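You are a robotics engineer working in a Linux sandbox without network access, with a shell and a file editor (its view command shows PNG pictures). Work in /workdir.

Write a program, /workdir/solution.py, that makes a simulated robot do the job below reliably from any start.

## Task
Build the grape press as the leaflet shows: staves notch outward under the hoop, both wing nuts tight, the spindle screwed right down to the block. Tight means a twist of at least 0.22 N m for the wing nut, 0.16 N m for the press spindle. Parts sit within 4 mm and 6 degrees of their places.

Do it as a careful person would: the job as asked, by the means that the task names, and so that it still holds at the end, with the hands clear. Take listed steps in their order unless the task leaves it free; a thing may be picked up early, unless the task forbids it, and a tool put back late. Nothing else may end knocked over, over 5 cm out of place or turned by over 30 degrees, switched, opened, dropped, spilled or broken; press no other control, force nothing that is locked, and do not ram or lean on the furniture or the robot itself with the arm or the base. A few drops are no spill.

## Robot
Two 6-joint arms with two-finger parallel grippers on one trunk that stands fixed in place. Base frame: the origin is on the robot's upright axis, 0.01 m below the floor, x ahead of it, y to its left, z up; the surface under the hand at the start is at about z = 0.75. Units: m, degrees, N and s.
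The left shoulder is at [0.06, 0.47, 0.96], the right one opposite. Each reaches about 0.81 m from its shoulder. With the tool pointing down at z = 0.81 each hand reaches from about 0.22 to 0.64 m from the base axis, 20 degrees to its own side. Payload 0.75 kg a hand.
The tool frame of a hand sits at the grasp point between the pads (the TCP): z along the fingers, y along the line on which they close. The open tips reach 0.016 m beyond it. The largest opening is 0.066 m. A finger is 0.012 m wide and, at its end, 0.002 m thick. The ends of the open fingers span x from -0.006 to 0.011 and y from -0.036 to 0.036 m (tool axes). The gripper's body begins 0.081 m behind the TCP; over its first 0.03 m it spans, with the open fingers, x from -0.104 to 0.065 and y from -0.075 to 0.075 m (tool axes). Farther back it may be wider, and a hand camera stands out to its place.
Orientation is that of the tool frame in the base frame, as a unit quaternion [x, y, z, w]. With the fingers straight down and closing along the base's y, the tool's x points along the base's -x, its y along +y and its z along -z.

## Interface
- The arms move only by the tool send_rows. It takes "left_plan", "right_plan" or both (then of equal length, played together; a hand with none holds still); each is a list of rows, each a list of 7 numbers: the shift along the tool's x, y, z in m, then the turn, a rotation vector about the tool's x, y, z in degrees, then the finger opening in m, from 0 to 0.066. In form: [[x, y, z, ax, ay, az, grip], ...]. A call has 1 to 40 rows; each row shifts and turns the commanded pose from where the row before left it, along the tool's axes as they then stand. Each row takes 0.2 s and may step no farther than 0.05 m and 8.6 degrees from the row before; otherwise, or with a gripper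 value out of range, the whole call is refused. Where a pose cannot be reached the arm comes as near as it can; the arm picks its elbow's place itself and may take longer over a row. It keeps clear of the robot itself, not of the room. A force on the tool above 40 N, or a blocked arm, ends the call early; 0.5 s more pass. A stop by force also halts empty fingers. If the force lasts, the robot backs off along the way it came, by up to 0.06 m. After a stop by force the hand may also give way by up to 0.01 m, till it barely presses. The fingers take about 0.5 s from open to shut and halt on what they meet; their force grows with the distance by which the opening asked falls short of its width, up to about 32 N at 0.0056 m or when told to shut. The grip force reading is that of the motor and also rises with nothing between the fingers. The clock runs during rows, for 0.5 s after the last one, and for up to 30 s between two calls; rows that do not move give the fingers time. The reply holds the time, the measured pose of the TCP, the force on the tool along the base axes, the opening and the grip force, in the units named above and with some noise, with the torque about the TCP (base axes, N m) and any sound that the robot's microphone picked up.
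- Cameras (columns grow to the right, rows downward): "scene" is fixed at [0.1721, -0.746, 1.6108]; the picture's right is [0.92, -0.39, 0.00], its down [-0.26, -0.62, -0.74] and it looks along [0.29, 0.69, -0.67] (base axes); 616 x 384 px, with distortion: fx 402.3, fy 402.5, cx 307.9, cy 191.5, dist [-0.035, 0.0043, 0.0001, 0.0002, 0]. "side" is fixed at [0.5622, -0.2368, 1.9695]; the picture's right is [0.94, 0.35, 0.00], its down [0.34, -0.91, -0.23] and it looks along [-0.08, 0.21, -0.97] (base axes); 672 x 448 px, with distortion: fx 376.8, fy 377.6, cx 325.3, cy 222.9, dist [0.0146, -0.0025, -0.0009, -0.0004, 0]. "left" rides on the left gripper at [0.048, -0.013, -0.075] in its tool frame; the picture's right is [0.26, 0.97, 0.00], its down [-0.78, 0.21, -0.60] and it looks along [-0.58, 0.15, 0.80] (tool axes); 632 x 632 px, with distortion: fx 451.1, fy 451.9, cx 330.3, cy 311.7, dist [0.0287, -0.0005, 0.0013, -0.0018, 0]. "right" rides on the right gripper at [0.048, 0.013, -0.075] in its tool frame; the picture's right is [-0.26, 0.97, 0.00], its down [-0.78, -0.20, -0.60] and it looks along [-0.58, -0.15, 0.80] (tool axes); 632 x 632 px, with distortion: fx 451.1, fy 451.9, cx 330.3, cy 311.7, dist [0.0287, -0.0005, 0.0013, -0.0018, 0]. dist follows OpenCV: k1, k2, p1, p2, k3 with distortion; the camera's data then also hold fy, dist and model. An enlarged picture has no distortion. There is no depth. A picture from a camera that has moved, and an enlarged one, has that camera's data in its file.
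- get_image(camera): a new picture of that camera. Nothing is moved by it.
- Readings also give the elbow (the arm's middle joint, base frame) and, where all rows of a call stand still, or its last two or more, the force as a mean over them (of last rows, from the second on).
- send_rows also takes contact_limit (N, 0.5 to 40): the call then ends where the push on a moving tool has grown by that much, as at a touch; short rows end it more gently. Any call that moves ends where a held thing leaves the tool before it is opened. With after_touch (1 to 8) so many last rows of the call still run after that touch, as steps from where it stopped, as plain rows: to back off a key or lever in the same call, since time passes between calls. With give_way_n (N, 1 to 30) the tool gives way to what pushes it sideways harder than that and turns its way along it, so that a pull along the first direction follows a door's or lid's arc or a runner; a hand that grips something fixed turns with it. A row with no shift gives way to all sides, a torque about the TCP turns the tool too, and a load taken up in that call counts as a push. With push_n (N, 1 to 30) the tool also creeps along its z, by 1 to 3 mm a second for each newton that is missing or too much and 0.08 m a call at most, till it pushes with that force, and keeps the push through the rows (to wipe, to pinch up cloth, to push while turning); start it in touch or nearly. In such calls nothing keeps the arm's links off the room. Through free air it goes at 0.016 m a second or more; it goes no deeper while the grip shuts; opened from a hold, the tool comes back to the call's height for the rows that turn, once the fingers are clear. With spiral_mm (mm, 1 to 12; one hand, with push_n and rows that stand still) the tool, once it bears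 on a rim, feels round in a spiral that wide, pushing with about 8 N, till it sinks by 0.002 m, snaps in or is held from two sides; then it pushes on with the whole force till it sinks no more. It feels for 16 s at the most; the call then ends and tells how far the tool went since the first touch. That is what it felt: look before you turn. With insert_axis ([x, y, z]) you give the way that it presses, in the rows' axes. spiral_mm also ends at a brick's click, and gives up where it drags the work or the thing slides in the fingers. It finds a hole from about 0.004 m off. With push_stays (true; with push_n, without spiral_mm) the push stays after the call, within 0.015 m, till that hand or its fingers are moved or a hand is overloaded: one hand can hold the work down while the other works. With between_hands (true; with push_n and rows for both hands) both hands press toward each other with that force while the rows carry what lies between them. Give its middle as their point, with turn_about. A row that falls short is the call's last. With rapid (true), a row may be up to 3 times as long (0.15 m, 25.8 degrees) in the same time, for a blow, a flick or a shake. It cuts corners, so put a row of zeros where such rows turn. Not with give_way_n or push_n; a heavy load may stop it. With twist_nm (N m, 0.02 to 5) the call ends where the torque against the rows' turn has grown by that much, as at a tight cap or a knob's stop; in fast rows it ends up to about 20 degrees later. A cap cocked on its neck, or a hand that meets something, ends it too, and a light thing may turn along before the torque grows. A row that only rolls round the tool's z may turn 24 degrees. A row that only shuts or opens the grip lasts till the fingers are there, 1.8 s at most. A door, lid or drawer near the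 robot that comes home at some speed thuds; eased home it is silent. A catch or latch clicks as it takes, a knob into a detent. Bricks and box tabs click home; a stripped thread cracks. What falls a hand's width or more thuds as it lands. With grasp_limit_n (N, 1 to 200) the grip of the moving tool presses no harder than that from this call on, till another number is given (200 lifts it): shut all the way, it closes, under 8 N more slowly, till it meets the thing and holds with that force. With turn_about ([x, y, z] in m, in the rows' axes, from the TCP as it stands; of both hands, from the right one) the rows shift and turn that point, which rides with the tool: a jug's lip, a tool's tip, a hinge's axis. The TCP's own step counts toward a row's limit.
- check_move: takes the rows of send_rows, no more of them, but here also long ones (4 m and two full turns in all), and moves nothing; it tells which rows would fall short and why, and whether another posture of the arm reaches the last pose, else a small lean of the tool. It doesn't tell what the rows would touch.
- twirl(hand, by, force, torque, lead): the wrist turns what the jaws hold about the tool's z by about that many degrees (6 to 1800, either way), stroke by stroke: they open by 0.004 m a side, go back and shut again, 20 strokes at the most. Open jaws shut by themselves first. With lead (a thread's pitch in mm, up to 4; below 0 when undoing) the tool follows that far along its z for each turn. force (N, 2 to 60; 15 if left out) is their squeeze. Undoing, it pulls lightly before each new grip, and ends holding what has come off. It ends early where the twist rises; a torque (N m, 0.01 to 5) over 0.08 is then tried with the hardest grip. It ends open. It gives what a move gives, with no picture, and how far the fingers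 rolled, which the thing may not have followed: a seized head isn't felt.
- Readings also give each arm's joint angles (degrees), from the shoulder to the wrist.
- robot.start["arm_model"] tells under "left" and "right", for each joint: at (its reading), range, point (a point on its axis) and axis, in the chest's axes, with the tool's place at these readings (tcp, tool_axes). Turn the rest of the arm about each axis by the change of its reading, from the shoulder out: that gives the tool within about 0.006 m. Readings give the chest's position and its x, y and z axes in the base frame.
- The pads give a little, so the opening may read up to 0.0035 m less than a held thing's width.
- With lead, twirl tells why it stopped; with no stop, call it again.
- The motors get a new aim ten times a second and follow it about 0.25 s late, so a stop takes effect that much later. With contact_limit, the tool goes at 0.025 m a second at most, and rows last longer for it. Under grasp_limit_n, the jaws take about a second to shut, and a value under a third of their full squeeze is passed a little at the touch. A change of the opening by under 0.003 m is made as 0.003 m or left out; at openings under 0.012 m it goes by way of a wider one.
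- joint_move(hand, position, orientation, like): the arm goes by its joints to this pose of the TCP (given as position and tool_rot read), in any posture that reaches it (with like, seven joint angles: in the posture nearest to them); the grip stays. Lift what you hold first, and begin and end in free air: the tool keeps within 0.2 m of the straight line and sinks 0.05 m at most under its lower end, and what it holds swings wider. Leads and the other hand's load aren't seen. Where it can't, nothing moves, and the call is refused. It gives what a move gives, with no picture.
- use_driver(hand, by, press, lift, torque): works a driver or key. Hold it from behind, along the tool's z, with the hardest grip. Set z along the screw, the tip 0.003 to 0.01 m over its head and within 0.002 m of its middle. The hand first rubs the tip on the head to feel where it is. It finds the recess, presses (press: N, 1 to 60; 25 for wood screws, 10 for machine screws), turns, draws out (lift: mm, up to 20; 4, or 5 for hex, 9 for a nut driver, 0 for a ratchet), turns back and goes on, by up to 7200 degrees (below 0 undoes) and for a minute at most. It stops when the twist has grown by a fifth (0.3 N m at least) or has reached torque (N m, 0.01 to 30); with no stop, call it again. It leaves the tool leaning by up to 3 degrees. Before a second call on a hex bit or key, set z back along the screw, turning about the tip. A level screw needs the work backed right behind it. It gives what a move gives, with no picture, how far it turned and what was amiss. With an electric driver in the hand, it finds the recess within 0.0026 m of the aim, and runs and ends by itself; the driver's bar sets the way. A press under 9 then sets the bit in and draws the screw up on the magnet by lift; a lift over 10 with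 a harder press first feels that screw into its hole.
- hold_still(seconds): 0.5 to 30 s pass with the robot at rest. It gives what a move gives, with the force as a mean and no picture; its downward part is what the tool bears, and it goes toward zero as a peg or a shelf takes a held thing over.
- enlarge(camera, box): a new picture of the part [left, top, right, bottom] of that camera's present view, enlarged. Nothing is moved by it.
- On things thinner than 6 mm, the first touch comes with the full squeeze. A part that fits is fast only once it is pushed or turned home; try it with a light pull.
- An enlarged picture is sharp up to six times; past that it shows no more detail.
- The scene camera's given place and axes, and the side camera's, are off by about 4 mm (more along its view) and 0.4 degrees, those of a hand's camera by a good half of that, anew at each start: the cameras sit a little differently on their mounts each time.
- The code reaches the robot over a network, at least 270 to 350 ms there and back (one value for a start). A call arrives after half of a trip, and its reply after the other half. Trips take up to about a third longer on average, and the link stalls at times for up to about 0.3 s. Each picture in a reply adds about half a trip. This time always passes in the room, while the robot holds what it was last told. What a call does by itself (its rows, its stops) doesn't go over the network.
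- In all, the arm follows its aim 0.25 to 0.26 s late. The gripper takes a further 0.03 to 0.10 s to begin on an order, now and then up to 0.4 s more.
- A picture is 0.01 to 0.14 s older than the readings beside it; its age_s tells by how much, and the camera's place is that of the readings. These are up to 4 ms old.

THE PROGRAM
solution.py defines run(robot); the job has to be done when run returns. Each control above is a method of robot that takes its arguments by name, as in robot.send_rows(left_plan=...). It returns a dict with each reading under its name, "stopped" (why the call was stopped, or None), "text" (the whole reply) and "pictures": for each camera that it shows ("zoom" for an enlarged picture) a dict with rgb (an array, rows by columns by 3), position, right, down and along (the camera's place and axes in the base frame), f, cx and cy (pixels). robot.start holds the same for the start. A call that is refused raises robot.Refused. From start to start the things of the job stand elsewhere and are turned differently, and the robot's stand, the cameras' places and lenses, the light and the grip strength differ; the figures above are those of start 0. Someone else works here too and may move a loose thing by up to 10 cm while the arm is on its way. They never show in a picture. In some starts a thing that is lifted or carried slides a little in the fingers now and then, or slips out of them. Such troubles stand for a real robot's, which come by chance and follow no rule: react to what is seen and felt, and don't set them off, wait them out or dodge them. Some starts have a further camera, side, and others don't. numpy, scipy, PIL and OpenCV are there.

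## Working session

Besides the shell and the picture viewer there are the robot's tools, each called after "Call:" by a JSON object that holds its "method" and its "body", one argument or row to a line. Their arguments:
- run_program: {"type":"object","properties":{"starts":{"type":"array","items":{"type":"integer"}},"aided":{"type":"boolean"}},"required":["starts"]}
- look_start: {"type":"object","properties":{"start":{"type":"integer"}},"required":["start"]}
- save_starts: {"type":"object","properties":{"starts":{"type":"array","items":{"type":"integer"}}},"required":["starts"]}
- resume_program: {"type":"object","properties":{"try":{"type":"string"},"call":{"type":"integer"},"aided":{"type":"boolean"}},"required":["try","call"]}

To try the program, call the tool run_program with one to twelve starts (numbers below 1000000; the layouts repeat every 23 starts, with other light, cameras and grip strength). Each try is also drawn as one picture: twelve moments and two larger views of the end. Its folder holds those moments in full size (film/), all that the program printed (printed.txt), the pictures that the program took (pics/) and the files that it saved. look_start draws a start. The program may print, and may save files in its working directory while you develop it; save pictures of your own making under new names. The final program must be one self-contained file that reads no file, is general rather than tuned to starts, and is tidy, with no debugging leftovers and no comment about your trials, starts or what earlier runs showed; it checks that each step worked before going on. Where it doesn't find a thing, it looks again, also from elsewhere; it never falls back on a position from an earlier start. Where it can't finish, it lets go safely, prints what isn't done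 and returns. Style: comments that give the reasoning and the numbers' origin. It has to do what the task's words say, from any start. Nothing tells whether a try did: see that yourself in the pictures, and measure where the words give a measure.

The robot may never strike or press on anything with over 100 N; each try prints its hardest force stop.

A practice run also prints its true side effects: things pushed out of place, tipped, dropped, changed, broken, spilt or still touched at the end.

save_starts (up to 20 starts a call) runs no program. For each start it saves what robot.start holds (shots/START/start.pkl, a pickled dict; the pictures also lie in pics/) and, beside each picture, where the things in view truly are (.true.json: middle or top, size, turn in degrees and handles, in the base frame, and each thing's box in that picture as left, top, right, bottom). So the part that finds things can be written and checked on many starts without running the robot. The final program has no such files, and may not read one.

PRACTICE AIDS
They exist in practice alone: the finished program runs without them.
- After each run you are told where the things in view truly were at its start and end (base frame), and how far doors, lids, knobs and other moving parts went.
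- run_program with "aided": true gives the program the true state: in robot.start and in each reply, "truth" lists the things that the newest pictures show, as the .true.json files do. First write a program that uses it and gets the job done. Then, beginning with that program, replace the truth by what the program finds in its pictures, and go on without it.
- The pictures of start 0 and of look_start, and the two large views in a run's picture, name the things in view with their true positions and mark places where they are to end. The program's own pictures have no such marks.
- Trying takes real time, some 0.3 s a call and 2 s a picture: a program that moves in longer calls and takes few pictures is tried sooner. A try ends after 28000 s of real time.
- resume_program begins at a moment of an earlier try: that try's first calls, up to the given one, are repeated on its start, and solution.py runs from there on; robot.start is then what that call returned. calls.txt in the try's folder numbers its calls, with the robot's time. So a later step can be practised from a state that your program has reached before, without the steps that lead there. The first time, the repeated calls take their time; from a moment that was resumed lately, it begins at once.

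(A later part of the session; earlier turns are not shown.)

```bash
cd /workdir; cp -r src /tmp/src_wall14; cp /tmp/src_bak13/{p1_shapes.py,p6_job.py,p8_run.py} src/; cat src/p1_shapes.py
```

```text
"""Build the grape press with two soft, roughly calibrated arms.

The plan follows the leaflet: plate, eight staves, hoop, block, beam, wing nuts, spindle.

* Every thing has a mesh, and is found by laying the mesh's outline on the edges in pictures.
* The press base is screwed down, so it serves as the calibration target: pictures of it tell
  how far each arm and camera truly is from its readings.
* Grasps are chosen so that both ends of a carry are in reach and clear of everything else.
  Where no such grasp exists, the part is set down on a free spot and taken anew.
* The press stands too far off for an upright tool, so threads are turned by swinging the
  leaning hand round the thread's axis, stroke by stroke.

Lengths are in mm and angles in degrees; only calls to the robot use metres. A pose is a 4 x 4
matrix. The sizes of the parts come from fitting these meshes to close pictures of them.
"""
import functools
import itertools
from collections import namedtuple

import cv2
import numpy as np
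from numpy.linalg import inv, norm
from scipy.spatial.transform import Rotation

X, Y, Z = np.eye(3)
ORIGIN = np.zeros(3)


class Trouble(Exception):
    """A step did not work; the text says which."""


class Lost(Trouble):
    """A thing is not where it was, or has slipped out of the fingers."""

    def __init__(self, thing):
        super().__init__(f'the {thing.kind.name} keeps getting lost')
        self.thing = thing


# ---------------------------------------------------------------------------------------------
# Poses. All helpers also take stacks of vectors or poses.
# ---------------------------------------------------------------------------------------------

def shift(by):
    by = np.asarray(by, float)
    pose = np.zeros(by.shape[:-1] + (4, 4)) + np.eye(4)
    pose[..., :3, 3] = by
    return pose


def turn(by, about=ORIGIN):
    """The pose that turns by a rotation vector about a point."""
    by = np.asarray(by, float)
    rot = Rotation.from_rotvec(by.reshape(-1, 3), degrees=True).as_matrix().reshape(by.shape + (3,))
    pose = shift(about - rot @ about)
    pose[..., :3, :3] = rot
    return pose


def yaw(angle, about=ORIGIN):
    return turn(np.multiply.outer(angle, Z), about)


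def twist(six):
    """The pose for three shifts and a rotation vector."""
    return shift(six[..., :3]) @ turn(six[..., 3:])


def untwist(pose):
    rot = Rotation.from_matrix(pose[..., :3, :3]).as_rotvec(degrees=True)
    return np.concatenate([pose[..., :3, 3], rot], -1)


def above(pose, height):
    return shift(height * Z) @ pose


def place_of(pose):
    return pose[..., :3, 3]


def apply(pose, points):
    points = np.asarray(points)
    offset = place_of(pose) if points.ndim == 1 else place_of(pose)[..., None, :]
    return points @ np.swapaxes(pose[..., :3, :3], -1, -2) + offset


def heading(vector):
    return np.degrees(np.arctan2(vector[..., 1], vector[..., 0]))


def lean(pose):
    """The angle between a pose's z and the vertical."""
    return np.degrees(np.arccos(np.clip(pose[..., 2, 2], -1, 1)))


def grid(*values):
    """All combinations of some values, as one flat array for each."""
    return [column.ravel() for column in np.meshgrid(*values)]


def wrap(angle, period=360):
    return (angle + period / 2) % period - period / 2


# ---------------------------------------------------------------------------------------------
# Meshes (for seeing) and solids (for keeping clear)
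# ---------------------------------------------------------------------------------------------

def lathe(profile, at=(0, 0), n=24):
    """A loft (a stack of rings of points) from (radius, height) pairs."""
    a = np.arange(n) * 2 * np.pi / n
    grow = 1 + (np.pi / n) ** 2 / 3  # gives the polygon the circle's mean radius
    return np.array([np.c_[at[0] + grow * r * np.cos(a), at[1] + grow * r * np.sin(a), np.full(n, z)]
                     for r, z in profile])


def prism(corners, z0, z1):
    corners = np.array(corners, float)
    middle = 0 * corners + corners.mean(0)
    return np.array([np.c_[ring, np.full(len(ring), z)]
                     for ring, z in ((middle, z0), (corners, z0), (corners, z1), (middle, z1))])


def slab(corners, half_width):
    """A prism along y, from corners in x and z."""
    return prism(corners, -half_width, half_width)[..., [0, 2, 1]] * [1, -1, 1]


def cuboid(x0, x1, y0, y1, z0, z1):
    return prism([(x0, y0), (x1, y0), (x1, y1), (x0, y1)], z0, z1)


class Mesh:
    """Quads with their normals, and edges as (end, end, normal of one face, of the other)."""

    def __init__(self, lofts):
        quads, normals, edges = [], [], []
        for loft in lofts:
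            beside = np.roll(loft, -1, 1)
            quad = np.stack([loft[:-1], beside[:-1], beside[1:], loft[1:]], 2)
            normal = np.cross(quad[:, :, 2] - quad[:, :, 0], quad[:, :, 3] - quad[:, :, 1])
            normal = np.where(normal.any(2, keepdims=True), normal, np.roll(normal, 1, 0))  # no area, no bend
            normal /= norm(normal, axis=2, keepdims=True) + 1e-12
            quads.append(quad.reshape(-1, 4, 3))
            normals.append(normal.reshape(-1, 3))
            edges.append(np.stack([loft[1:-1], beside[1:-1], normal[:-1], normal[1:]], 2))
            edges.append(np.stack([beside[:-1], beside[1:], normal, np.roll(normal, -1, 1)], 2))
        self.quads, self.normals = np.concatenate(quads), np.concatenate(normals)
        self.edges = np.concatenate([edge.reshape(-1, 4, 3) for edge in edges])
        self.sharp = (self.edges[:, 2] * self.edges[:, 3]).sum(1) < 0.72  # bent by more than 44 degrees
        self.corners = np.unique(self.quads.reshape(-1, 3).round(2), axis=0)
        self.half = np.ptp(self.corners, axis=0) / 2
        self.middle = self.corners.min(0) + self.half
        self.radius = norm(self.corners - self.middle, axis=1).max()

    @functools.cache
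    def dots(self, spacing):
        """Points all over the surface: of each cell of a grid, the outermost."""
        dots = []
        for a, b, c, d in self.quads:
            s = np.linspace(0, 1, int(2 * max(norm(b - a), norm(c - d)) / spacing) + 2)[:, None, None]
            t = np.linspace(0, 1, int(2 * max(norm(d - a), norm(c - b)) / spacing) + 2)[:, None]
            dots.append(((a + s * (b - a)) * (1 - t) + (d + s * (c - d)) * t).reshape(-1, 3))
        dots = np.concatenate(dots)
        dots = dots[np.argsort(-norm(dots - self.middle, axis=1))]
        return dots[np.unique(np.round(dots / spacing).astype(int), axis=0, return_index=True)[1]]


def box(x0, x1, y0, y1, z0, z1):
    return 'box', np.float32([x0, y0, z0]), np.float32([x1, y1, z1]), None


def tube(r0, r1, z0, z1, y=0):
    """A tube along z; with r0 = 0, a cylinder."""
    return 'tube', np.float32([r0 or -r1, z0]), np.float32([r1, z1]), y


def distance(solid, x, y, z):
    """How far points are from a solid; below 0 inside it."""
    form, low, high, axis_y = solid
    coords = (x, y, z) if form == 'box' else (np.sqrt(x * x + (y - axis_y) ** 2), z)
    beyond = [np.maximum(a - c, c - b) for a, b, c in zip(low, high, coords)]
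    return np.sqrt(sum(np.maximum(b, 0) ** 2 for b in beyond)) + np.minimum(np.max(beyond, 0), 0)


# ---------------------------------------------------------------------------------------------
# The things. Each has its origin under its middle when it stands as in the finished press.
# ---------------------------------------------------------------------------------------------

# Heights above the table, in the press; its x points away from the spout, the posts lie on y.
BOARD_TOP, POCKET_FLOOR, TRAY_TOP, COLLAR_TOP, STUD_TOP = 29.2, 36, 53.6, 165.3, 192.4
POST_Y, STAVE_RADIUS = 105, 54.8
# Heights in the parts.
PLATE_THICK, PLATE_HIGH, STAVE_STEP, STAVE_HIGH, BLOCK_HIGH = 11.8, 41, 81, 95, 85.2
BEAM_THICK, BOSS_TOP, KNOB_FOOT, KNOB_TOP = 16, 22, 70.8, 82.9
NUT_LEAD_IN, SPINDLE_LEAD_IN = 2, 26  # so far they slide on before the thread takes
RACK_HIGH, HOLDER_HIGH, LEAFLET_HIGH = 18, 28.4, 268


def base_mesh():
    lofts = [cuboid(-85, 85, -130, 130, 1, BOARD_TOP), cuboid(-104.7, -80, -11, 11, BOARD_TOP, POCKET_FLOOR),
             lathe([(0, BOARD_TOP), (82, BOARD_TOP), (82, 45.8), (77.5, 45.8), (77.5, POCKET_FLOOR),
                    (67.9, POCKET_FLOOR), (67.9, TRAY_TOP), (62.1, TRAY_TOP), (62.1, POCKET_FLOOR),
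                    (0, POCKET_FLOOR)], n=48)]
    # The pockets lie between a ring and an octagon, parted by wedges.
    corners = yaw(22.5 + 45 * np.arange(8))
    lofts.append(prism(apply(corners, 51.3 * X)[:, :2], POCKET_FLOOR, TRAY_TOP))
    wedge = prism([(50.4, -1.46), (61.9, -6.33), (61.9, 6.33), (50.4, 1.46)], POCKET_FLOOR, TRAY_TOP)
    lofts += [wedge @ corner[:3, :3].T for corner in corners]
    for side in (-1, 1):
        lofts.append(lathe([(0, BOARD_TOP), (13, BOARD_TOP), (13, 36), (8, 36), (8, 161.5), (11.1, 161.5),
                            (11.1, COLLAR_TOP), (4.75, COLLAR_TOP), (4.75, STUD_TOP - 1),
                            (3.85, STUD_TOP), (0, STUD_TOP)], (0, side * POST_Y)))
        lofts.append(cuboid(-104.7, -80, side * 12.5 - 1.5, side * 12.5 + 1.5, BOARD_TOP, 41))
    return Mesh(lofts)


def stave_mesh():
    """Flat towards -x; rounded and notched at the top towards +x, which is to face outward."""
    def section(apex, radius):
        arc = [(apex - radius + np.sqrt(radius ** 2 - y ** 2), y) for y in np.linspace(-17.1, 17.1, 9)]
        return [(-7, 17.1), (-7, -17.1)] + arc
    return Mesh([np.concatenate([prism(section(7, 57), 1, STAVE_STEP)[:3],
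                                 prism(section(1.15, 55), STAVE_STEP, STAVE_HIGH)[1:]])])


def hoop_mesh():
    wall = [(58.4, 0), (62.5, 0), (62.5, 14), (58.4, 14)]
    return Mesh([lathe(wall + wall[:2], n=48),
                 cuboid(62, 82.5, -3.9, 3.9, 0, 14), cuboid(-82.5, -62, -3.9, 3.9, 0, 14)])


def beam_mesh():
    boss = [(0, BEAM_THICK), (16, BEAM_THICK), (16, BOSS_TOP), (8.8, BOSS_TOP), (7.4, 20), (7.4, BEAM_THICK)]
    hole = [(5.7, BEAM_THICK + 0.05), (5.6, BEAM_THICK + 0.05), (5.6, 0)]
    return Mesh([cuboid(-18, 18, -125, 125, 0, BEAM_THICK), lathe(boss),
                 lathe(hole, (0, POST_Y)), lathe(hole, (0, -POST_Y))])


def nut_mesh():
    wing = slab([(8.7, 3.6), (19.9, 10.4), (20.5, 11.4), (20.6, 22.4), (13.8, 22.5), (7.5, 12.4)], 2.2)
    return Mesh([lathe([(5.1, 0), (10.5, 0), (9, 12.7), (5.1, 12.7), (5.1, 0)]), wing, wing * [-1, -1, 1]])


def spindle_mesh():
    knob = lathe([(0, 68), (26.7, KNOB_FOOT), (26.7, KNOB_TOP), (0, 85.6)], n=48)
    knob[..., :2] *= (1 - 0.068 * (1 - np.cos(np.arange(48) * np.pi / 4)))[:, None]  # six lobes
    ridges = [(r, z + dz) for z in np.arange(7.4, 60, 6) for r, dz in ((5.5, -2.3), (7, -0.8), (7, 0.8), (5.5, 2.3))]
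    return Mesh([knob, lathe([(0, 0), (5.5, 0), *ridges, (5.5, 59.1), (7, 60.6), (7, 69)], n=12)])


def grounded(mesh, pose):
    """A pose shifted so that the mesh lies on the plane z = 0, over the origin."""
    return shift(-np.r_[apply(pose, mesh.middle[2] * Z)[:2], apply(pose, mesh.corners)[:, 2].min()]) @ pose


class Kind:
    """What things of one kind share.

    period: the turn about z after which it looks the same (0 for round things).
    tint: weights for the logarithms of red, green and blue that give about 1 more on it than on the table.
    pinches: where it can be taken; things without any are fixed.
    tips: the turns from upright that give the ways it can lie on the table.
    twins: the turns after which it looks nearly the same.
    """

    def __init__(self, name, mesh, solids, period=360, tint=None, pinches=(), tips=(ORIGIN,), twins=(), kg=0.04):
        self.name, self.mesh, self.solids, self.period = name, mesh, solids, period
        self.tint, self.pinches, self.kg = tint, pinches, kg
        self.dots = mesh.dots(8 if pinches else 20)
        self.few_dots = self.dots[::len(self.dots) // 40 + 1]
        self.twins = turn([ORIGIN, *twins], mesh.middle)
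        self.rests = np.array([grounded(mesh, tip) for tip in turn(tips)])

    def slants(self):
        """The further ways it can lie where something props it, with its corners 10 mm or 11 degrees apart in them."""
        tips = (turn(np.outer(np.arange(0, 110, 2), Y))[:, None] @ yaw(np.arange(0, 360, 3))).reshape(-1, 4, 4)
        alike = (self.twins[:, None] @ yaw(np.arange(0, 360, self.period or 3))).reshape(-1, 4, 4)
        chosen, sizes = list(self.rests), self.mesh.half ** 2
        for pose in chosen:
            ups, others = tips[:, None, 2, :3], (pose @ alike)[:, 2, :3]
            apart = ((ups - others) ** 2).sum(2) * sizes.sum() - np.cross(ups, others) ** 2 @ sizes
            tips = tips[apart.min(1) > max(10, self.mesh.radius / 5) ** 2]
            if pose is chosen[-1] and len(tips):
                chosen.append(grounded(self.mesh, tips[0]))
        return chosen[len(self.rests):]


# The point between the fingertips, the line on which they close, the width there, how much less
# firm it is (as a cost for planning), and how far the fingertips go past the point.
Pinch = namedtuple('Pinch', 'point line width cost bite', defaults=(0, 0))


def across(height, width, angles, cost=0):
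    """Pinches across the z axis."""
    return [Pinch(height * Z, apply(yaw(angle), X), width, cost) for angle in angles]


PALE, OCHRE, RED, GREY = (-2, 2, 2), (0, 7, -7), (3, -3, 0), (-3, -0.5, 3)
BASE = Kind('press base', base_mesh(),
            [box(-85, 85, -130, 130, 0, BOARD_TOP), box(-105, -80, -14, 14, BOARD_TOP, 41),
             tube(0, 82, 0, POCKET_FLOOR), tube(0, 48, 0, TRAY_TOP), tube(62, 68, 0, TRAY_TOP), tube(77, 82, 0, 46)]
            + [tube(0, r, z0, z1, y) for y in (-POST_Y, POST_Y)
               for r, z0, z1 in ((8, 0, 162), (11, 161, COLLAR_TOP), (5, COLLAR_TOP, STUD_TOP))])
PLATE = Kind('pressing plate',
             Mesh([lathe([(0, 1.2), (45.3, 1.2), (45.3, PLATE_THICK), (12, PLATE_THICK), (12, 37.8),
                          (10.1, PLATE_HIGH), (0, PLATE_HIGH)], n=36)]),
             [tube(0, 45.3, 0, PLATE_THICK), tube(0, 12, 0, PLATE_HIGH)], 0, PALE,
             across(28, 24, range(0, 180, 15)))
STAVE = Kind('oak stave', stave_mesh(),
             [box(-7, 4.5, -17.1, 17.1, 0, STAVE_STEP), box(-7, 7, -10, 10, 0, STAVE_STEP),
              box(-7, 0.5, -17.1, 17.1, 0, STAVE_HIGH)], 360, OCHRE,
             [Pinch((-0.4, y, 73), X, 13.6) for y in (-9, 0, 9)] + [Pinch((-3, y, 88.5), X, 8) for y in (-6, 0, 6)]
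             + [Pinch((x, 0, z), Y, 34.2, cost) for x, z, cost in ((-1.5, 74, 0), (2, 75, 1), (-4.3, 89, 0))]
             # From corner to corner, for pockets that no arm faces; and lower down, for a stave that has fallen.
             + [Pinch((-1.3, 0, 71), apply(yaw(angle), Y), 36, 8, 7) for angle in (-19, 19)]
             + [Pinch((-1.5, y, z), line, width, 4) for z in (12, 35, 58)
                for y, line, width in ((0, Y, 34.2), (-9, X, 13.6), (9, X, 13.6))],
             [ORIGIN, -90 * Y, 90 * Y, 90 * X, -90 * X], 180 * np.eye(3))
HOOP = Kind('iron hoop', hoop_mesh(),
            [tube(58.4, 62.5, 0, 14), box(62, 82.5, -3.9, 3.9, 0, 14), box(-82.5, -62, -3.9, 3.9, 0, 14)],
            180, GREY, [Pinch((side * x, 0, z), Y, 7.8, cost) for side in (-1, 1) for x, z, cost in ((73, 7, 0), (77, 9, 8))]
            + [Pinch(60.45 * way + 7 * Z, way, 4.1) for way in apply(yaw(np.arange(0, 360, 7.5)), X)], kg=0.2)
BLOCK = Kind('pressing block',
             Mesh([lathe([(0, 0), (22.8, 0), (22.8, 80.2), (21.1, 83.2), (14.1, 83.2), (14.1, BLOCK_HIGH),
                          (0, BLOCK_HIGH)], n=32)]),
             [tube(0, 22.8, 0, BLOCK_HIGH)], 0, OCHRE,
             across(68, 45.6, range(0, 180, 15)), [ORIGIN, 90 * X], [180 * X], 0.1)
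BEAM = Kind('press beam', beam_mesh(),
            [box(-18, 18, -125, 125, 0, BEAM_THICK), tube(0, 16, 0, BOSS_TOP)], 180, RED,
            across(8, 36, [0]) + across(20.5, 32, range(15, 180, 15), 6), [ORIGIN, 90 * Y], kg=0.3)
NUT = Kind('wing nut', nut_mesh(), [tube(0, 10, 0, 12.7), box(-20.6, 20.6, -2.2, 2.2, 8, 22.5)], 180, OCHRE,
           across(7, 19.4, [90]) + across(16, 41.2, [0], 12), [ORIGIN, 123 * X, 180 * X])
SPINDLE = Kind('press spindle', spindle_mesh(), [tube(0, 7, 0, 71), tube(0, 26.3, KNOB_FOOT, KNOB_TOP)], 60,
               GREY, across(77, 52.6, [0, 60, 120]) + across(58, 14, range(0, 180, 20)) + across(42, 14, range(0, 180, 20))
               + [Pinch(apply(yaw(angle), (17, 0, 77)), Z, 18) for angle in range(0, 360, 30)],
               [75 * X, ORIGIN, 180 * X], [15 * Z, 30 * Z, 45 * Z], 0.1)
RACK_BARS = (-65, -53), (-37, 37), (53, 65)
RACK = Kind('stave rack', Mesh([cuboid(*span, -125, 125, 1, RACK_HIGH) for span in RACK_BARS]),
            [box(*span, -125, 125, 0, RACK_HIGH) for span in RACK_BARS], 180, PALE)
HOLDER = Kind('spindle holder',
              Mesh([cuboid(-22, 22, -30, 30, 1, HOLDER_HIGH),
                    lathe([(7.3, HOLDER_HIGH + 0.05), (7.2, HOLDER_HIGH + 0.05), (7.2, 1)])]),
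              [tube(7.3, 22, 0, HOLDER_HIGH)] + [box(-22, 22, y, y + 22, 0, HOLDER_HIGH) for y in (-30, 8)],
              180, PALE)
LEAFLET = Kind('leaflet', Mesh([slab([(0, 0), (3, 0), (151, LEAFLET_HIGH), (148, LEAFLET_HIGH)], 211)]),
               [box(0.55 * z, 193, -211, 211, z, z + 27) for z in range(0, LEAFLET_HIGH, 27)])
# The robot's own platform, in the base frame, grown by the 13 mm that the cameras may misplace the table by.
STAND = Kind('platform', Mesh([cuboid(-220, 193, -613, 613, 700, 848)]), [box(-220, 193, -613, 613, 700, 848)])

# In the order of searching: what is easy to see comes first and then misleads no more.
STOCK = {RACK: 1, HOOP: 1, PLATE: 1, BEAM: 1, HOLDER: 1, BLOCK: 1, NUT: 2, SPINDLE: 1, STAVE: 8}


class Thing:
    def __init__(self, kind, pose, seat=None):
        self.kind, self.pose = kind, pose
        self.seat = seat  # its pose in the finished press, once it is there

    @property
    def rests(self):
        """Ways to rest that lead from its kind's first one to the one that it is nearest to."""
        alike = self.kind.rests[:, None] @ yaw(np.arange(0, 360, self.kind.period or 3))
        likeness = alike[..., 2, :3] @ self.pose[2, :3]
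        return [alike[k, likeness[k].argmax()] for k in np.unique(np.minimum([0, 1, 9], likeness.max(1).argmax()))]

    @property
    def loose(self):
        """How much less sure its height and lean are than those of a thing that rests flat."""
        return 1 if self.rests[-1][2, :3] @ self.pose[2, :3] > np.cos(np.radians(3)) else 8

    @property
    def body(self):
        return self.kind.mesh, self.pose

    @property
    def middle(self):
        return apply(self.pose, self.kind.mesh.middle)
```

```bash
cd /workdir; cat src/p2_vision.py
```

```text
# ---------------------------------------------------------------------------------------------
# Seeing. A "body" is a pair (mesh, pose).
# ---------------------------------------------------------------------------------------------

SQUARE = 130  # over a square of table this wide, a thing shows much the same outline
SLACKS = (2, 3, 4, 6, 9, 14, 20)  # pixels by which an outline may miss an edge in a coarse search


def hidden(points, bodies):
    """Which points lie behind a body; both are given in the camera's frame."""
    out = np.zeros(len(points), bool)
    rays = points / norm(points, axis=1, keepdims=True)
    for mesh, pose in bodies:
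        middle = apply(pose, mesh.middle)
        near = np.flatnonzero(~out & (middle @ middle - (rays @ middle) ** 2 < mesh.radius ** 2))
        if len(near):
            quads, normals = mesh.quads @ pose[:3, :3].T + place_of(pose), mesh.normals @ pose[:3, :3].T
            plane = (normals * quads[:, 0]).sum(1)
            quads, normals, plane = (np.float32(a[plane < 0]) for a in (quads, normals, plane))
            some = np.float32(points[near])
            behind = some @ normals.T < plane - 0.2
            for side in np.cross(quads, np.roll(quads, -1, 1)).transpose(1, 2, 0):
                behind &= some @ side <= 0
            out[near] = behind.any(1)
    return out


class View:
    """A picture without distortion, and the pose of its camera."""

    def __init__(self, picture):
        self.rgb, self.f = np.ascontiguousarray(picture['rgb'], np.uint8), picture['f']
        self.centre = np.array([picture['cx'], picture['cy']])
        self.size = np.array(self.rgb.shape[1::-1])
        self.free = np.full(self.rgb.shape[:2], 255, np.uint8)  # 0 where the robot is in the way
        if picture.get('dist') is not None:
            lens, ideal = (np.array([[self.f, 0, self.centre[0]], [0, fy, self.centre[1]], [0, 0, 1]])
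                           for fy in (picture.get('fy', self.f), self.f))
            self.rgb, self.free = (cv2.undistort(image, lens, np.array(picture['dist'], float), None, ideal)
                                   for image in (self.rgb, self.free))
        self.free = cv2.erode(self.free // 255, np.ones((11, 11)), borderValue=0)
        self.pose = shift(1000 * np.array(picture['position']))
        axes = np.c_[picture['right'], picture['down'], picture['along']]
        self.pose[:3, :3] = Rotation.from_matrix(axes).as_matrix()
        # The logarithm makes edges independent of the light; the 60 keeps dark grain out.
        self.image = np.log(cv2.GaussianBlur(np.float32(self.rgb), (0, 0), 0.8) + 60)
        self.blockers = [(STAND.mesh, np.eye(4))]  # bodies of the robot
        self.open = self.telling = self.free  # where a search heeds the tint, and where the edges
        self.tint, self.edges, self.maps = None, None, {}

    def pixels(self, seen):
        """Pixels of points in the camera's frame."""
        return seen[..., :2] / np.maximum(seen[..., 2:], 1) * self.f + self.centre

    def project(self, points):
        return self.pixels(apply(inv(self.pose), points))

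    def shows(self, pixels):
        column, row = np.clip(pixels, 0, self.size - 1).astype(int).T
        return self.free[row, column] > 0

    def blot(self, points, margin):
        """Ignore the part of the picture that some points span."""
        hull = cv2.convexHull(np.int32(np.clip(self.project(points), -20000, 20000)))
        cv2.fillConvexPoly(self.free, hull, 0)
        cv2.polylines(self.free, [hull], True, 0, 2 * margin)

    def outline(self, bodies, others=(), spacing=6, whole=False):
        """Points on the bodies' visible edges, so many pixels apart, and the edges' normals in the picture.

        whole: also those behind the robot or beyond the picture's border.
        """
        to_camera = inv(self.pose)
        seen = [(mesh, to_camera @ pose) for mesh, pose in [*bodies, *others, *([] if whole else self.blockers)]]
        ends = []
        for mesh, pose in seen[:len(bodies)]:
            eye = place_of(inv(pose)) - mesh.edges[:, :1]
            first, second = ((eye * mesh.edges[:, 2:]).sum(2) > 0).T
            ends.append(mesh.edges[(first != second) | (mesh.sharp & first), :2] @ pose[:3, :3].T + place_of(pose))
        ends = np.concatenate(ends)
        ends = ends[ends[..., 2].max(1) > 25]
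        for near, far in (ends[:, 0], ends[:, 1]), (ends[:, 1], ends[:, 0]):  # cut 20 mm before the lens
            cut = near[:, 2] < 20
            near[cut] += (far - near)[cut] * (20 - near[cut, 2:]) / (far - near)[cut, 2:]
        along = self.pixels(ends[:, 1]) - self.pixels(ends[:, 0])
        length = norm(along, axis=1) + 1e-9
        marks = np.arange(spacing / 2, length.sum() - 1e-6, spacing)
        edge = np.searchsorted(np.cumsum(length), marks)
        back = (np.cumsum(length)[edge] - marks) / length[edge]
        share = np.c_[back, 1 - back] / ends[edge, :, 2]  # even steps in the picture, not in space
        points = (ends[edge] * share[..., None]).sum(1) / share.sum(1, keepdims=True)
        normals = (along / length[:, None])[edge, ::-1] * [1, -1]
        keep = np.flatnonzero(self.shows(self.pixels(points)) | whole)
        keep = keep[~hidden(points[keep], seen)]
        return apply(self.pose, points[keep]), normals[keep]

    def slopes(self, points, normals, frame):
        """Pixels that outline points go along their normals for each mm or degree of a twist in a frame."""
        seen = apply(inv(self.pose), points)
        slope = np.c_[normals, -(normals * seen[:, :2]).sum(1) / seen[:, 2]] * self.f / seen[:, 2:]
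        slope = slope @ self.pose[:3, :3].T @ frame[:3, :3]
        return np.c_[slope, np.radians(np.cross(apply(inv(frame), points), slope))]

    def match(self, points, normals, reach):
        """How far along its normal each outline point has an edge, and how clear that is (0 to 1)."""
        steps = np.arange(-reach - 2, reach + 3)
        line = self.project(points)[:, None] + normals[:, None] * steps[:, None]
        beside = normals[:, None, ::-1] * [2, -2]
        profile = sum(cv2.remap(self.image, np.float32(line + k * beside), None, cv2.INTER_LINEAR,
                                borderMode=cv2.BORDER_REPLICATE) for k in (-1, 0, 1)) / 3
        change = norm(profile[:, 2:] - profile[:, :-2], axis=2)
        before, here, after, steps = change[:, :-2], change[:, 1:-1], change[:, 2:], steps[2:-2]
        peak = (here > before) & (here >= after) & self.shows(line[:, 2:-2]).T
        best = (peak * here / (here + 0.08) * np.exp(-0.5 * (steps / (0.6 * reach)) ** 2)).argmax(1)
        before, here, after, peak = (a[np.arange(len(best)), best] for a in (before, here, after, peak))
        between = np.clip(0.5 * (before - after) / np.minimum(before - 2 * here + after, -1e-9), -0.5, 0.5)
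        return steps[best] + between, peak * here ** 2 / (here ** 2 + 0.06 ** 2)

    def rule_out_edges(self, bodies):
        """For a search by edges alone: leave out those of these bodies, in the three nearest directions."""
        points, normals = self.outline(bodies, (), 3)
        rest = np.ones((8, *self.free.shape), np.uint8)
        rest.put(self.spots(points, np.eye(4)[None]) + self.layers(normals, np.c_[-1:2]), 0)
        self.open, self.tint, self.maps = self.free, 100 * self.free, {}
        self.telling = self.free * [cv2.erode(layer, np.ones((7, 7))) for layer in rest]

    def rule_out_faces(self, bodies, tint, table):
        """For a search: leave out what these bodies and the robot cover, and map a tint against some table points."""
        self.open, self.maps = self.free.copy(), {}
        for mesh, pose in [*bodies, *self.blockers]:
            for quad in apply(inv(self.pose) @ pose, mesh.quads):
                if quad[:, 2].min() > 20:
                    cv2.fillConvexPoly(self.open, np.int32(self.pixels(quad)), 0)
        self.open = self.telling = cv2.erode(self.open, np.ones((9, 9)))
        colours = np.log(cv2.GaussianBlur(np.float32(self.rgb), (0, 0), 1.5) + 10).reshape(-1, 3)
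        bare = self.spots(table, np.eye(4)[None])[0]
        bare = bare[self.open.take(bare) > 0]
        colours -= np.median(colours[bare] if len(bare) else colours, 0)
        self.tint = np.uint8(100 * np.clip(2 * colours @ np.float32(tint) - 0.5, 0, 1)) * self.open.ravel()

    def tinted(self, points, moves):
        """For each move of some points, the share that is in the open, and the share that has the tint."""
        spots = self.spots(points, moves)
        return self.open.take(spots).mean(1), self.tint.take(spots).mean(1) / 100

    def edge_maps(self, slack):
        """For eight directions: how clear an edge lies within so many pixels (0 to 100; 25 if unseen)."""
        if self.edges is None:
            dx, dy = (cv2.Sobel(self.image, cv2.CV_32F, *order, scale=0.25) for order in ((1, 0), (0, 1)))
            xx, xy, yy = (cv2.GaussianBlur(a @ np.ones(3, np.float32), (0, 0), 1)
                          for a in (dx * dx, dx * dy, dy * dy))
            even, odd = np.array([xx - yy, 2 * xy]) / (xx + yy + 0.05 ** 2)
            self.edges = [np.uint8(100 * np.maximum(even * np.cos(a) + odd * np.sin(a), 0) ** 2)
                          for a in np.arange(8, dtype=np.float32) * np.pi / 4]
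        if slack not in self.maps:
            disc = cv2.getStructuringElement(cv2.MORPH_ELLIPSE, (2 * slack + 1,) * 2)
            self.maps[slack] = np.where(self.telling, [cv2.dilate(m, disc) for m in self.edges * self.telling], 25)
        return self.maps[slack]

    def spots(self, points, moves):
        """For each move (row) and point (column), the number of its pixel."""
        seen = np.float32((inv(self.pose) @ moves)[:, :3]).transpose(1, 0, 2) @ np.float32(
            np.c_[points, np.ones(len(points))].T)
        scale = np.float32(self.f) / np.maximum(seen[2], 1)
        column, row = (np.int32(np.clip(seen[k] * scale + np.float32(self.centre[k] + 0.5), 0, int(self.size[k]) - 1))
                       for k in (0, 1))
        return row * int(self.size[0]) + column

    def layers(self, normals, turned=0):
        """Where in the edge maps the layer for each normal begins."""
        return np.int32((np.round(heading(normals) / 22.5) + turned) % 8 * self.size.prod())

    def score(self, points, normals, moves, slack):
        """For each move of an outline (row), the edge maps under its points."""
        return self.edge_maps(slack).take(self.spots(points, moves) + self.layers(normals))


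# move: takes the bodies to where they are seen. sureness: the inverse covariance of that move,
# as a twist in the frame. support: the share of the outline on edges. weakest: that share for the
# direction in which it is least. count: the outline's points in view.
Fit = namedtuple('Fit', 'move sureness support weakest count', defaults=(np.zeros((6, 6)), 0, 0, 0))


def merit(fit):
    """Chance alone gives a support of about 0.15."""
    return (fit.support - 0.15) * np.sqrt(fit.count)


def refine(views, bodies, frame, doubt, others=(), move=np.eye(4), reaches=(6, 4, 3, 2, 2)):
    """Lay the bodies' outline on the nearest edges. doubt: how far they may be off, as a twist in the frame."""
    prior = np.diag(1 / np.square(doubt, dtype=float))
    for reach in reaches:
        found = []
        for view in views:
            points, normals = view.outline([(mesh, move @ pose) for mesh, pose in bodies], others, 5)
            if len(points):
                found.append((view.slopes(points, normals, frame), *view.match(points, normals, reach)))
        if not found:
            return Fit(move)
        slopes, offsets, clear = map(np.concatenate, zip(*found))
        so_far, step = untwist(inv(frame) @ move @ frame), np.zeros(6)
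        for _ in range(6):
            miss = offsets - slopes @ step
            weighted = slopes.T * clear / (1 + (4 * miss / reach) ** 2)
            step = np.linalg.solve(weighted @ slopes + prior, weighted @ offsets - prior @ so_far)
        move = frame @ twist(step) @ inv(frame) @ move
    borne, shifts = clear * (abs(miss) < 1), slopes[:, :3]
    by_direction = np.linalg.eigvals(np.linalg.pinv(shifts.T @ shifts) @ (shifts.T * borne) @ shifts).real
    return Fit(move, weighted @ slopes, borne.mean(), by_direction.min(), len(miss))


def locate(views, bodies, frame, span, doubt, others=(), tries=3):
    """Search a grid of twists, span to either side, for the bodies, and refine the best few."""
    sparse = [view.outline(bodies, others, 5) for view in views]
    every = sum(len(points) for points, _ in sparse) // 200 + 1
    sparse = [(view, points[::every], normals[::every])
              for view, (points, normals) in zip(views, sparse) if len(points)]
    if not sparse:
        return Fit(np.eye(4))
    pace = np.sqrt(np.mean(np.concatenate([view.slopes(*outline, frame) for view, *outline in sparse]) ** 2, 0))
    for slack in SLACKS:
        halves = np.int32(np.multiply(span, pace) / (1.5 * slack) + 0.5)
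        if np.prod(2 * halves + 1.0) < 20000:
            break
    cells = np.indices(2 * halves + 1).reshape(6, -1).T - halves
    moves = frame @ twist(cells / (halves + 0.5) * span) @ inv(frame)
    score = sum(view.score(*outline, moves, slack).sum(1) for view, *outline in sparse)
    fits = []
    while len(fits) < tries and (score.any() or not fits):
        best = score.argmax()
        score[abs(cells - cells[best]).max(1) <= 1] = 0
        fits.append(refine(views, bodies, frame, doubt, others, moves[best], (2 * slack + 2, slack + 3, 4, 3)))
    best = max(fits, key=merit)
    return refine(views, bodies, frame, doubt, others, best.move, (3, 2, 2))


def likeliest(views, kind, guesses, span, doubt, others=(), tries=3):
    """Locate a thing round each of some poses. Gives the pose and the fit of the best."""
    fits = [locate(views, [(kind.mesh, guess)], guess, span, doubt, others, tries) for guess in guesses]
    best = np.argmax([merit(fit) for fit in fits])
    return fits[best].move @ guesses[best], fits[best]


class Relief:
    """The heights of the table and of the bodies on it, on a grid of 4 mm."""

    def __init__(self, table, bodies):
        self.tops = np.full((300, 400), table, np.float32)
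        for mesh, pose in bodies:
            dots = apply(pose, mesh.dots(3))
            np.maximum.at(self.tops.ravel(), self.cells(dots) % self.tops.size, dots[:, 2])
        self.near = cv2.dilate(self.tops, np.ones((5, 5)))

    @staticmethod
    def cells(points):
        return np.int32(points[..., 0] / 4) * 400 + np.int32(points[..., 1] / 4 + 200)

    def drop(self, kind, pose, moves):
        """Raise level moves of a thing till it lies on top. Also tells where it is then borne on all sides."""
        # Its core, a cell within its faces, gets into every nook that the thing itself does.
        dots = np.float32(apply(pose, kind.dots - 4 * (kind.dots - kind.mesh.middle) / kind.mesh.half))
        cells = self.cells(dots + np.float32(place_of(moves))[:, None])
        rises = (self.tops.take(cells, mode='wrap') - dots[:, 2]).max(1)
        touching = self.near.take(cells, mode='wrap') - dots[:, 2] > rises[:, None] - 7
        sides = (dots - dots.mean(0)) @ apply(yaw(np.arange(0, 360, 30)), X).T > -2
        return shift(np.outer(rises + 4, Z)) @ moves, (np.float32(touching) @ sides).all(1)


def hunches(views, kind, rests, centres, relief):
    """Poses in which a thing may lie on the squares of table round some centres, the likeliest first.

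    relief: what it may lie on; None for the bare table.
    """
    found = []
    for centre, rest in itertools.product(centres, rests):
        size = norm(apply(rest, kind.mesh.corners)[:, :2], axis=1).max()
        n = int(SQUARE / (3.5 + size / 25))
        steps = shift(np.c_[(np.indices((n, n)).reshape(2, -1).T + 0.5 - n / 2) * SQUARE / n, np.zeros(n * n)])
        probes = centre + place_of(steps[::7]) + apply(rest, kind.mesh.middle)
        scales = {view: view.f / norm(centre - place_of(view.pose)) for view in views}  # pixels to the mm
        seeing = [view for view in views if scales[view] > 0.5 and view.shows(view.project(probes)).any()]
        period = kind.period if lean(rest) < 1 else 360
        for angle in np.linspace(0, period, int(np.radians(period) * size * n / SQUARE / 1.6) + 1, endpoint=False):
            pose = shift(centre) @ yaw(angle) @ rest
            moves, borne = relief.drop(kind, pose, steps) if relief else (steps, np.ones(n * n, bool))
            if not borne.any():
                continue
            sights, tinted = shares = np.zeros((2, n * n))
            for view in seeing:
                shares[:, borne] += view.tinted(apply(pose, kind.few_dots), moves[borne])
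            likeness = tinted / (sights + 0.5)
            likely = np.flatnonzero(likeness > 0.25)
            if len(likely):
                score = np.zeros(n * n)
                for view in seeing:
                    points, normals = view.outline([(kind.mesh, pose)], (), scales[view] * kind.mesh.radius / 8, whole=True)
                    slack = min(SLACKS, key=lambda slack: abs(slack - 0.7 * scales[view] * SQUARE / n))
                    # Wood grain can pass for a thing's sides or for its ends; for both, it gives up to about 25.
                    parts = (normals @ np.linalg.eigh(normals.T @ normals)[1]) ** 2
                    sides, ends = (view.score(points, normals, moves[likely], slack) @ (parts / parts.sum(0))).T
                    score[likely] += np.maximum(np.sqrt(sides * ends) - 25, 0)
                score *= likeness ** 2 / np.sqrt(sights + 1)
                peaks = (score == cv2.dilate(score.reshape(n, n), np.ones((7, 7))).ravel()) & (score > 0.5)
                found += [(score[k], moves[k] @ pose) for k in np.flatnonzero(peaks)]
    taken = np.zeros((0, 4))
    for _, pose in sorted(found, key=lambda pair: -pair[0]):
        new = np.r_[apply(pose, kind.mesh.middle), heading(pose[:3, 0] + pose[:3, 2])]
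        if not ((norm((taken - new)[:, :3], axis=1) < 15) & (abs(wrap(taken[:, 3] - new[3], 180)) < 35)).any():
            taken = np.vstack([taken, new])
            yield pose


def clearest(views, kind, pose, others):
    """The few views that show most of a thing."""
    worth = {}
    for view in views:
        to_camera = inv(view.pose)
        dots = apply(to_camera @ pose, kind.few_dots)
        shown = dots[view.shows(view.pixels(dots))]
        clear = ~hidden(shown, [(mesh, to_camera @ place) for mesh, place in [*others, *view.blockers]])
        worth[view] = (clear.sum() / len(dots)) ** 2 * view.f / norm(dots[0])
    return [view for view in sorted(views, key=worth.get)[-6:] if worth[view] > 0.2]


def recognise(views, kind, pose, span, others, loose=1):
    """Fit a thing that rests near a pose, trying each way round that looks alike. Gives its pose and the fit.

    loose: how much less sure than on the bare table its height and lean are.
    """
    frame = shift(apply(pose, kind.mesh.middle))
    doubt = [span / 2, span / 2, 0.7 * loose, 0.3 * loose, 0.3 * loose, span]
    spin = min(np.degrees(span / kind.mesh.radius) + 4, 25)
    # The way it is thought to lie has a small start. It stands on its head only where something props it.
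    odds = np.where(lean(pose @ kind.twins) < 135, 1, 0.85 * (loose > 1))
    odds[0] = 1.05
    fits = [(odd, twin, locate(views, [(kind.mesh, twin)], frame, [span, span, *[0.3 * (loose - 1)] * 3, spin], doubt, others))
            for odd, twin in zip(odds, pose @ kind.twins) if odd]
    _, twin, fit = max(fits, key=lambda found: found[0] * merit(found[2]))
    return fit.move @ twin, fit
```

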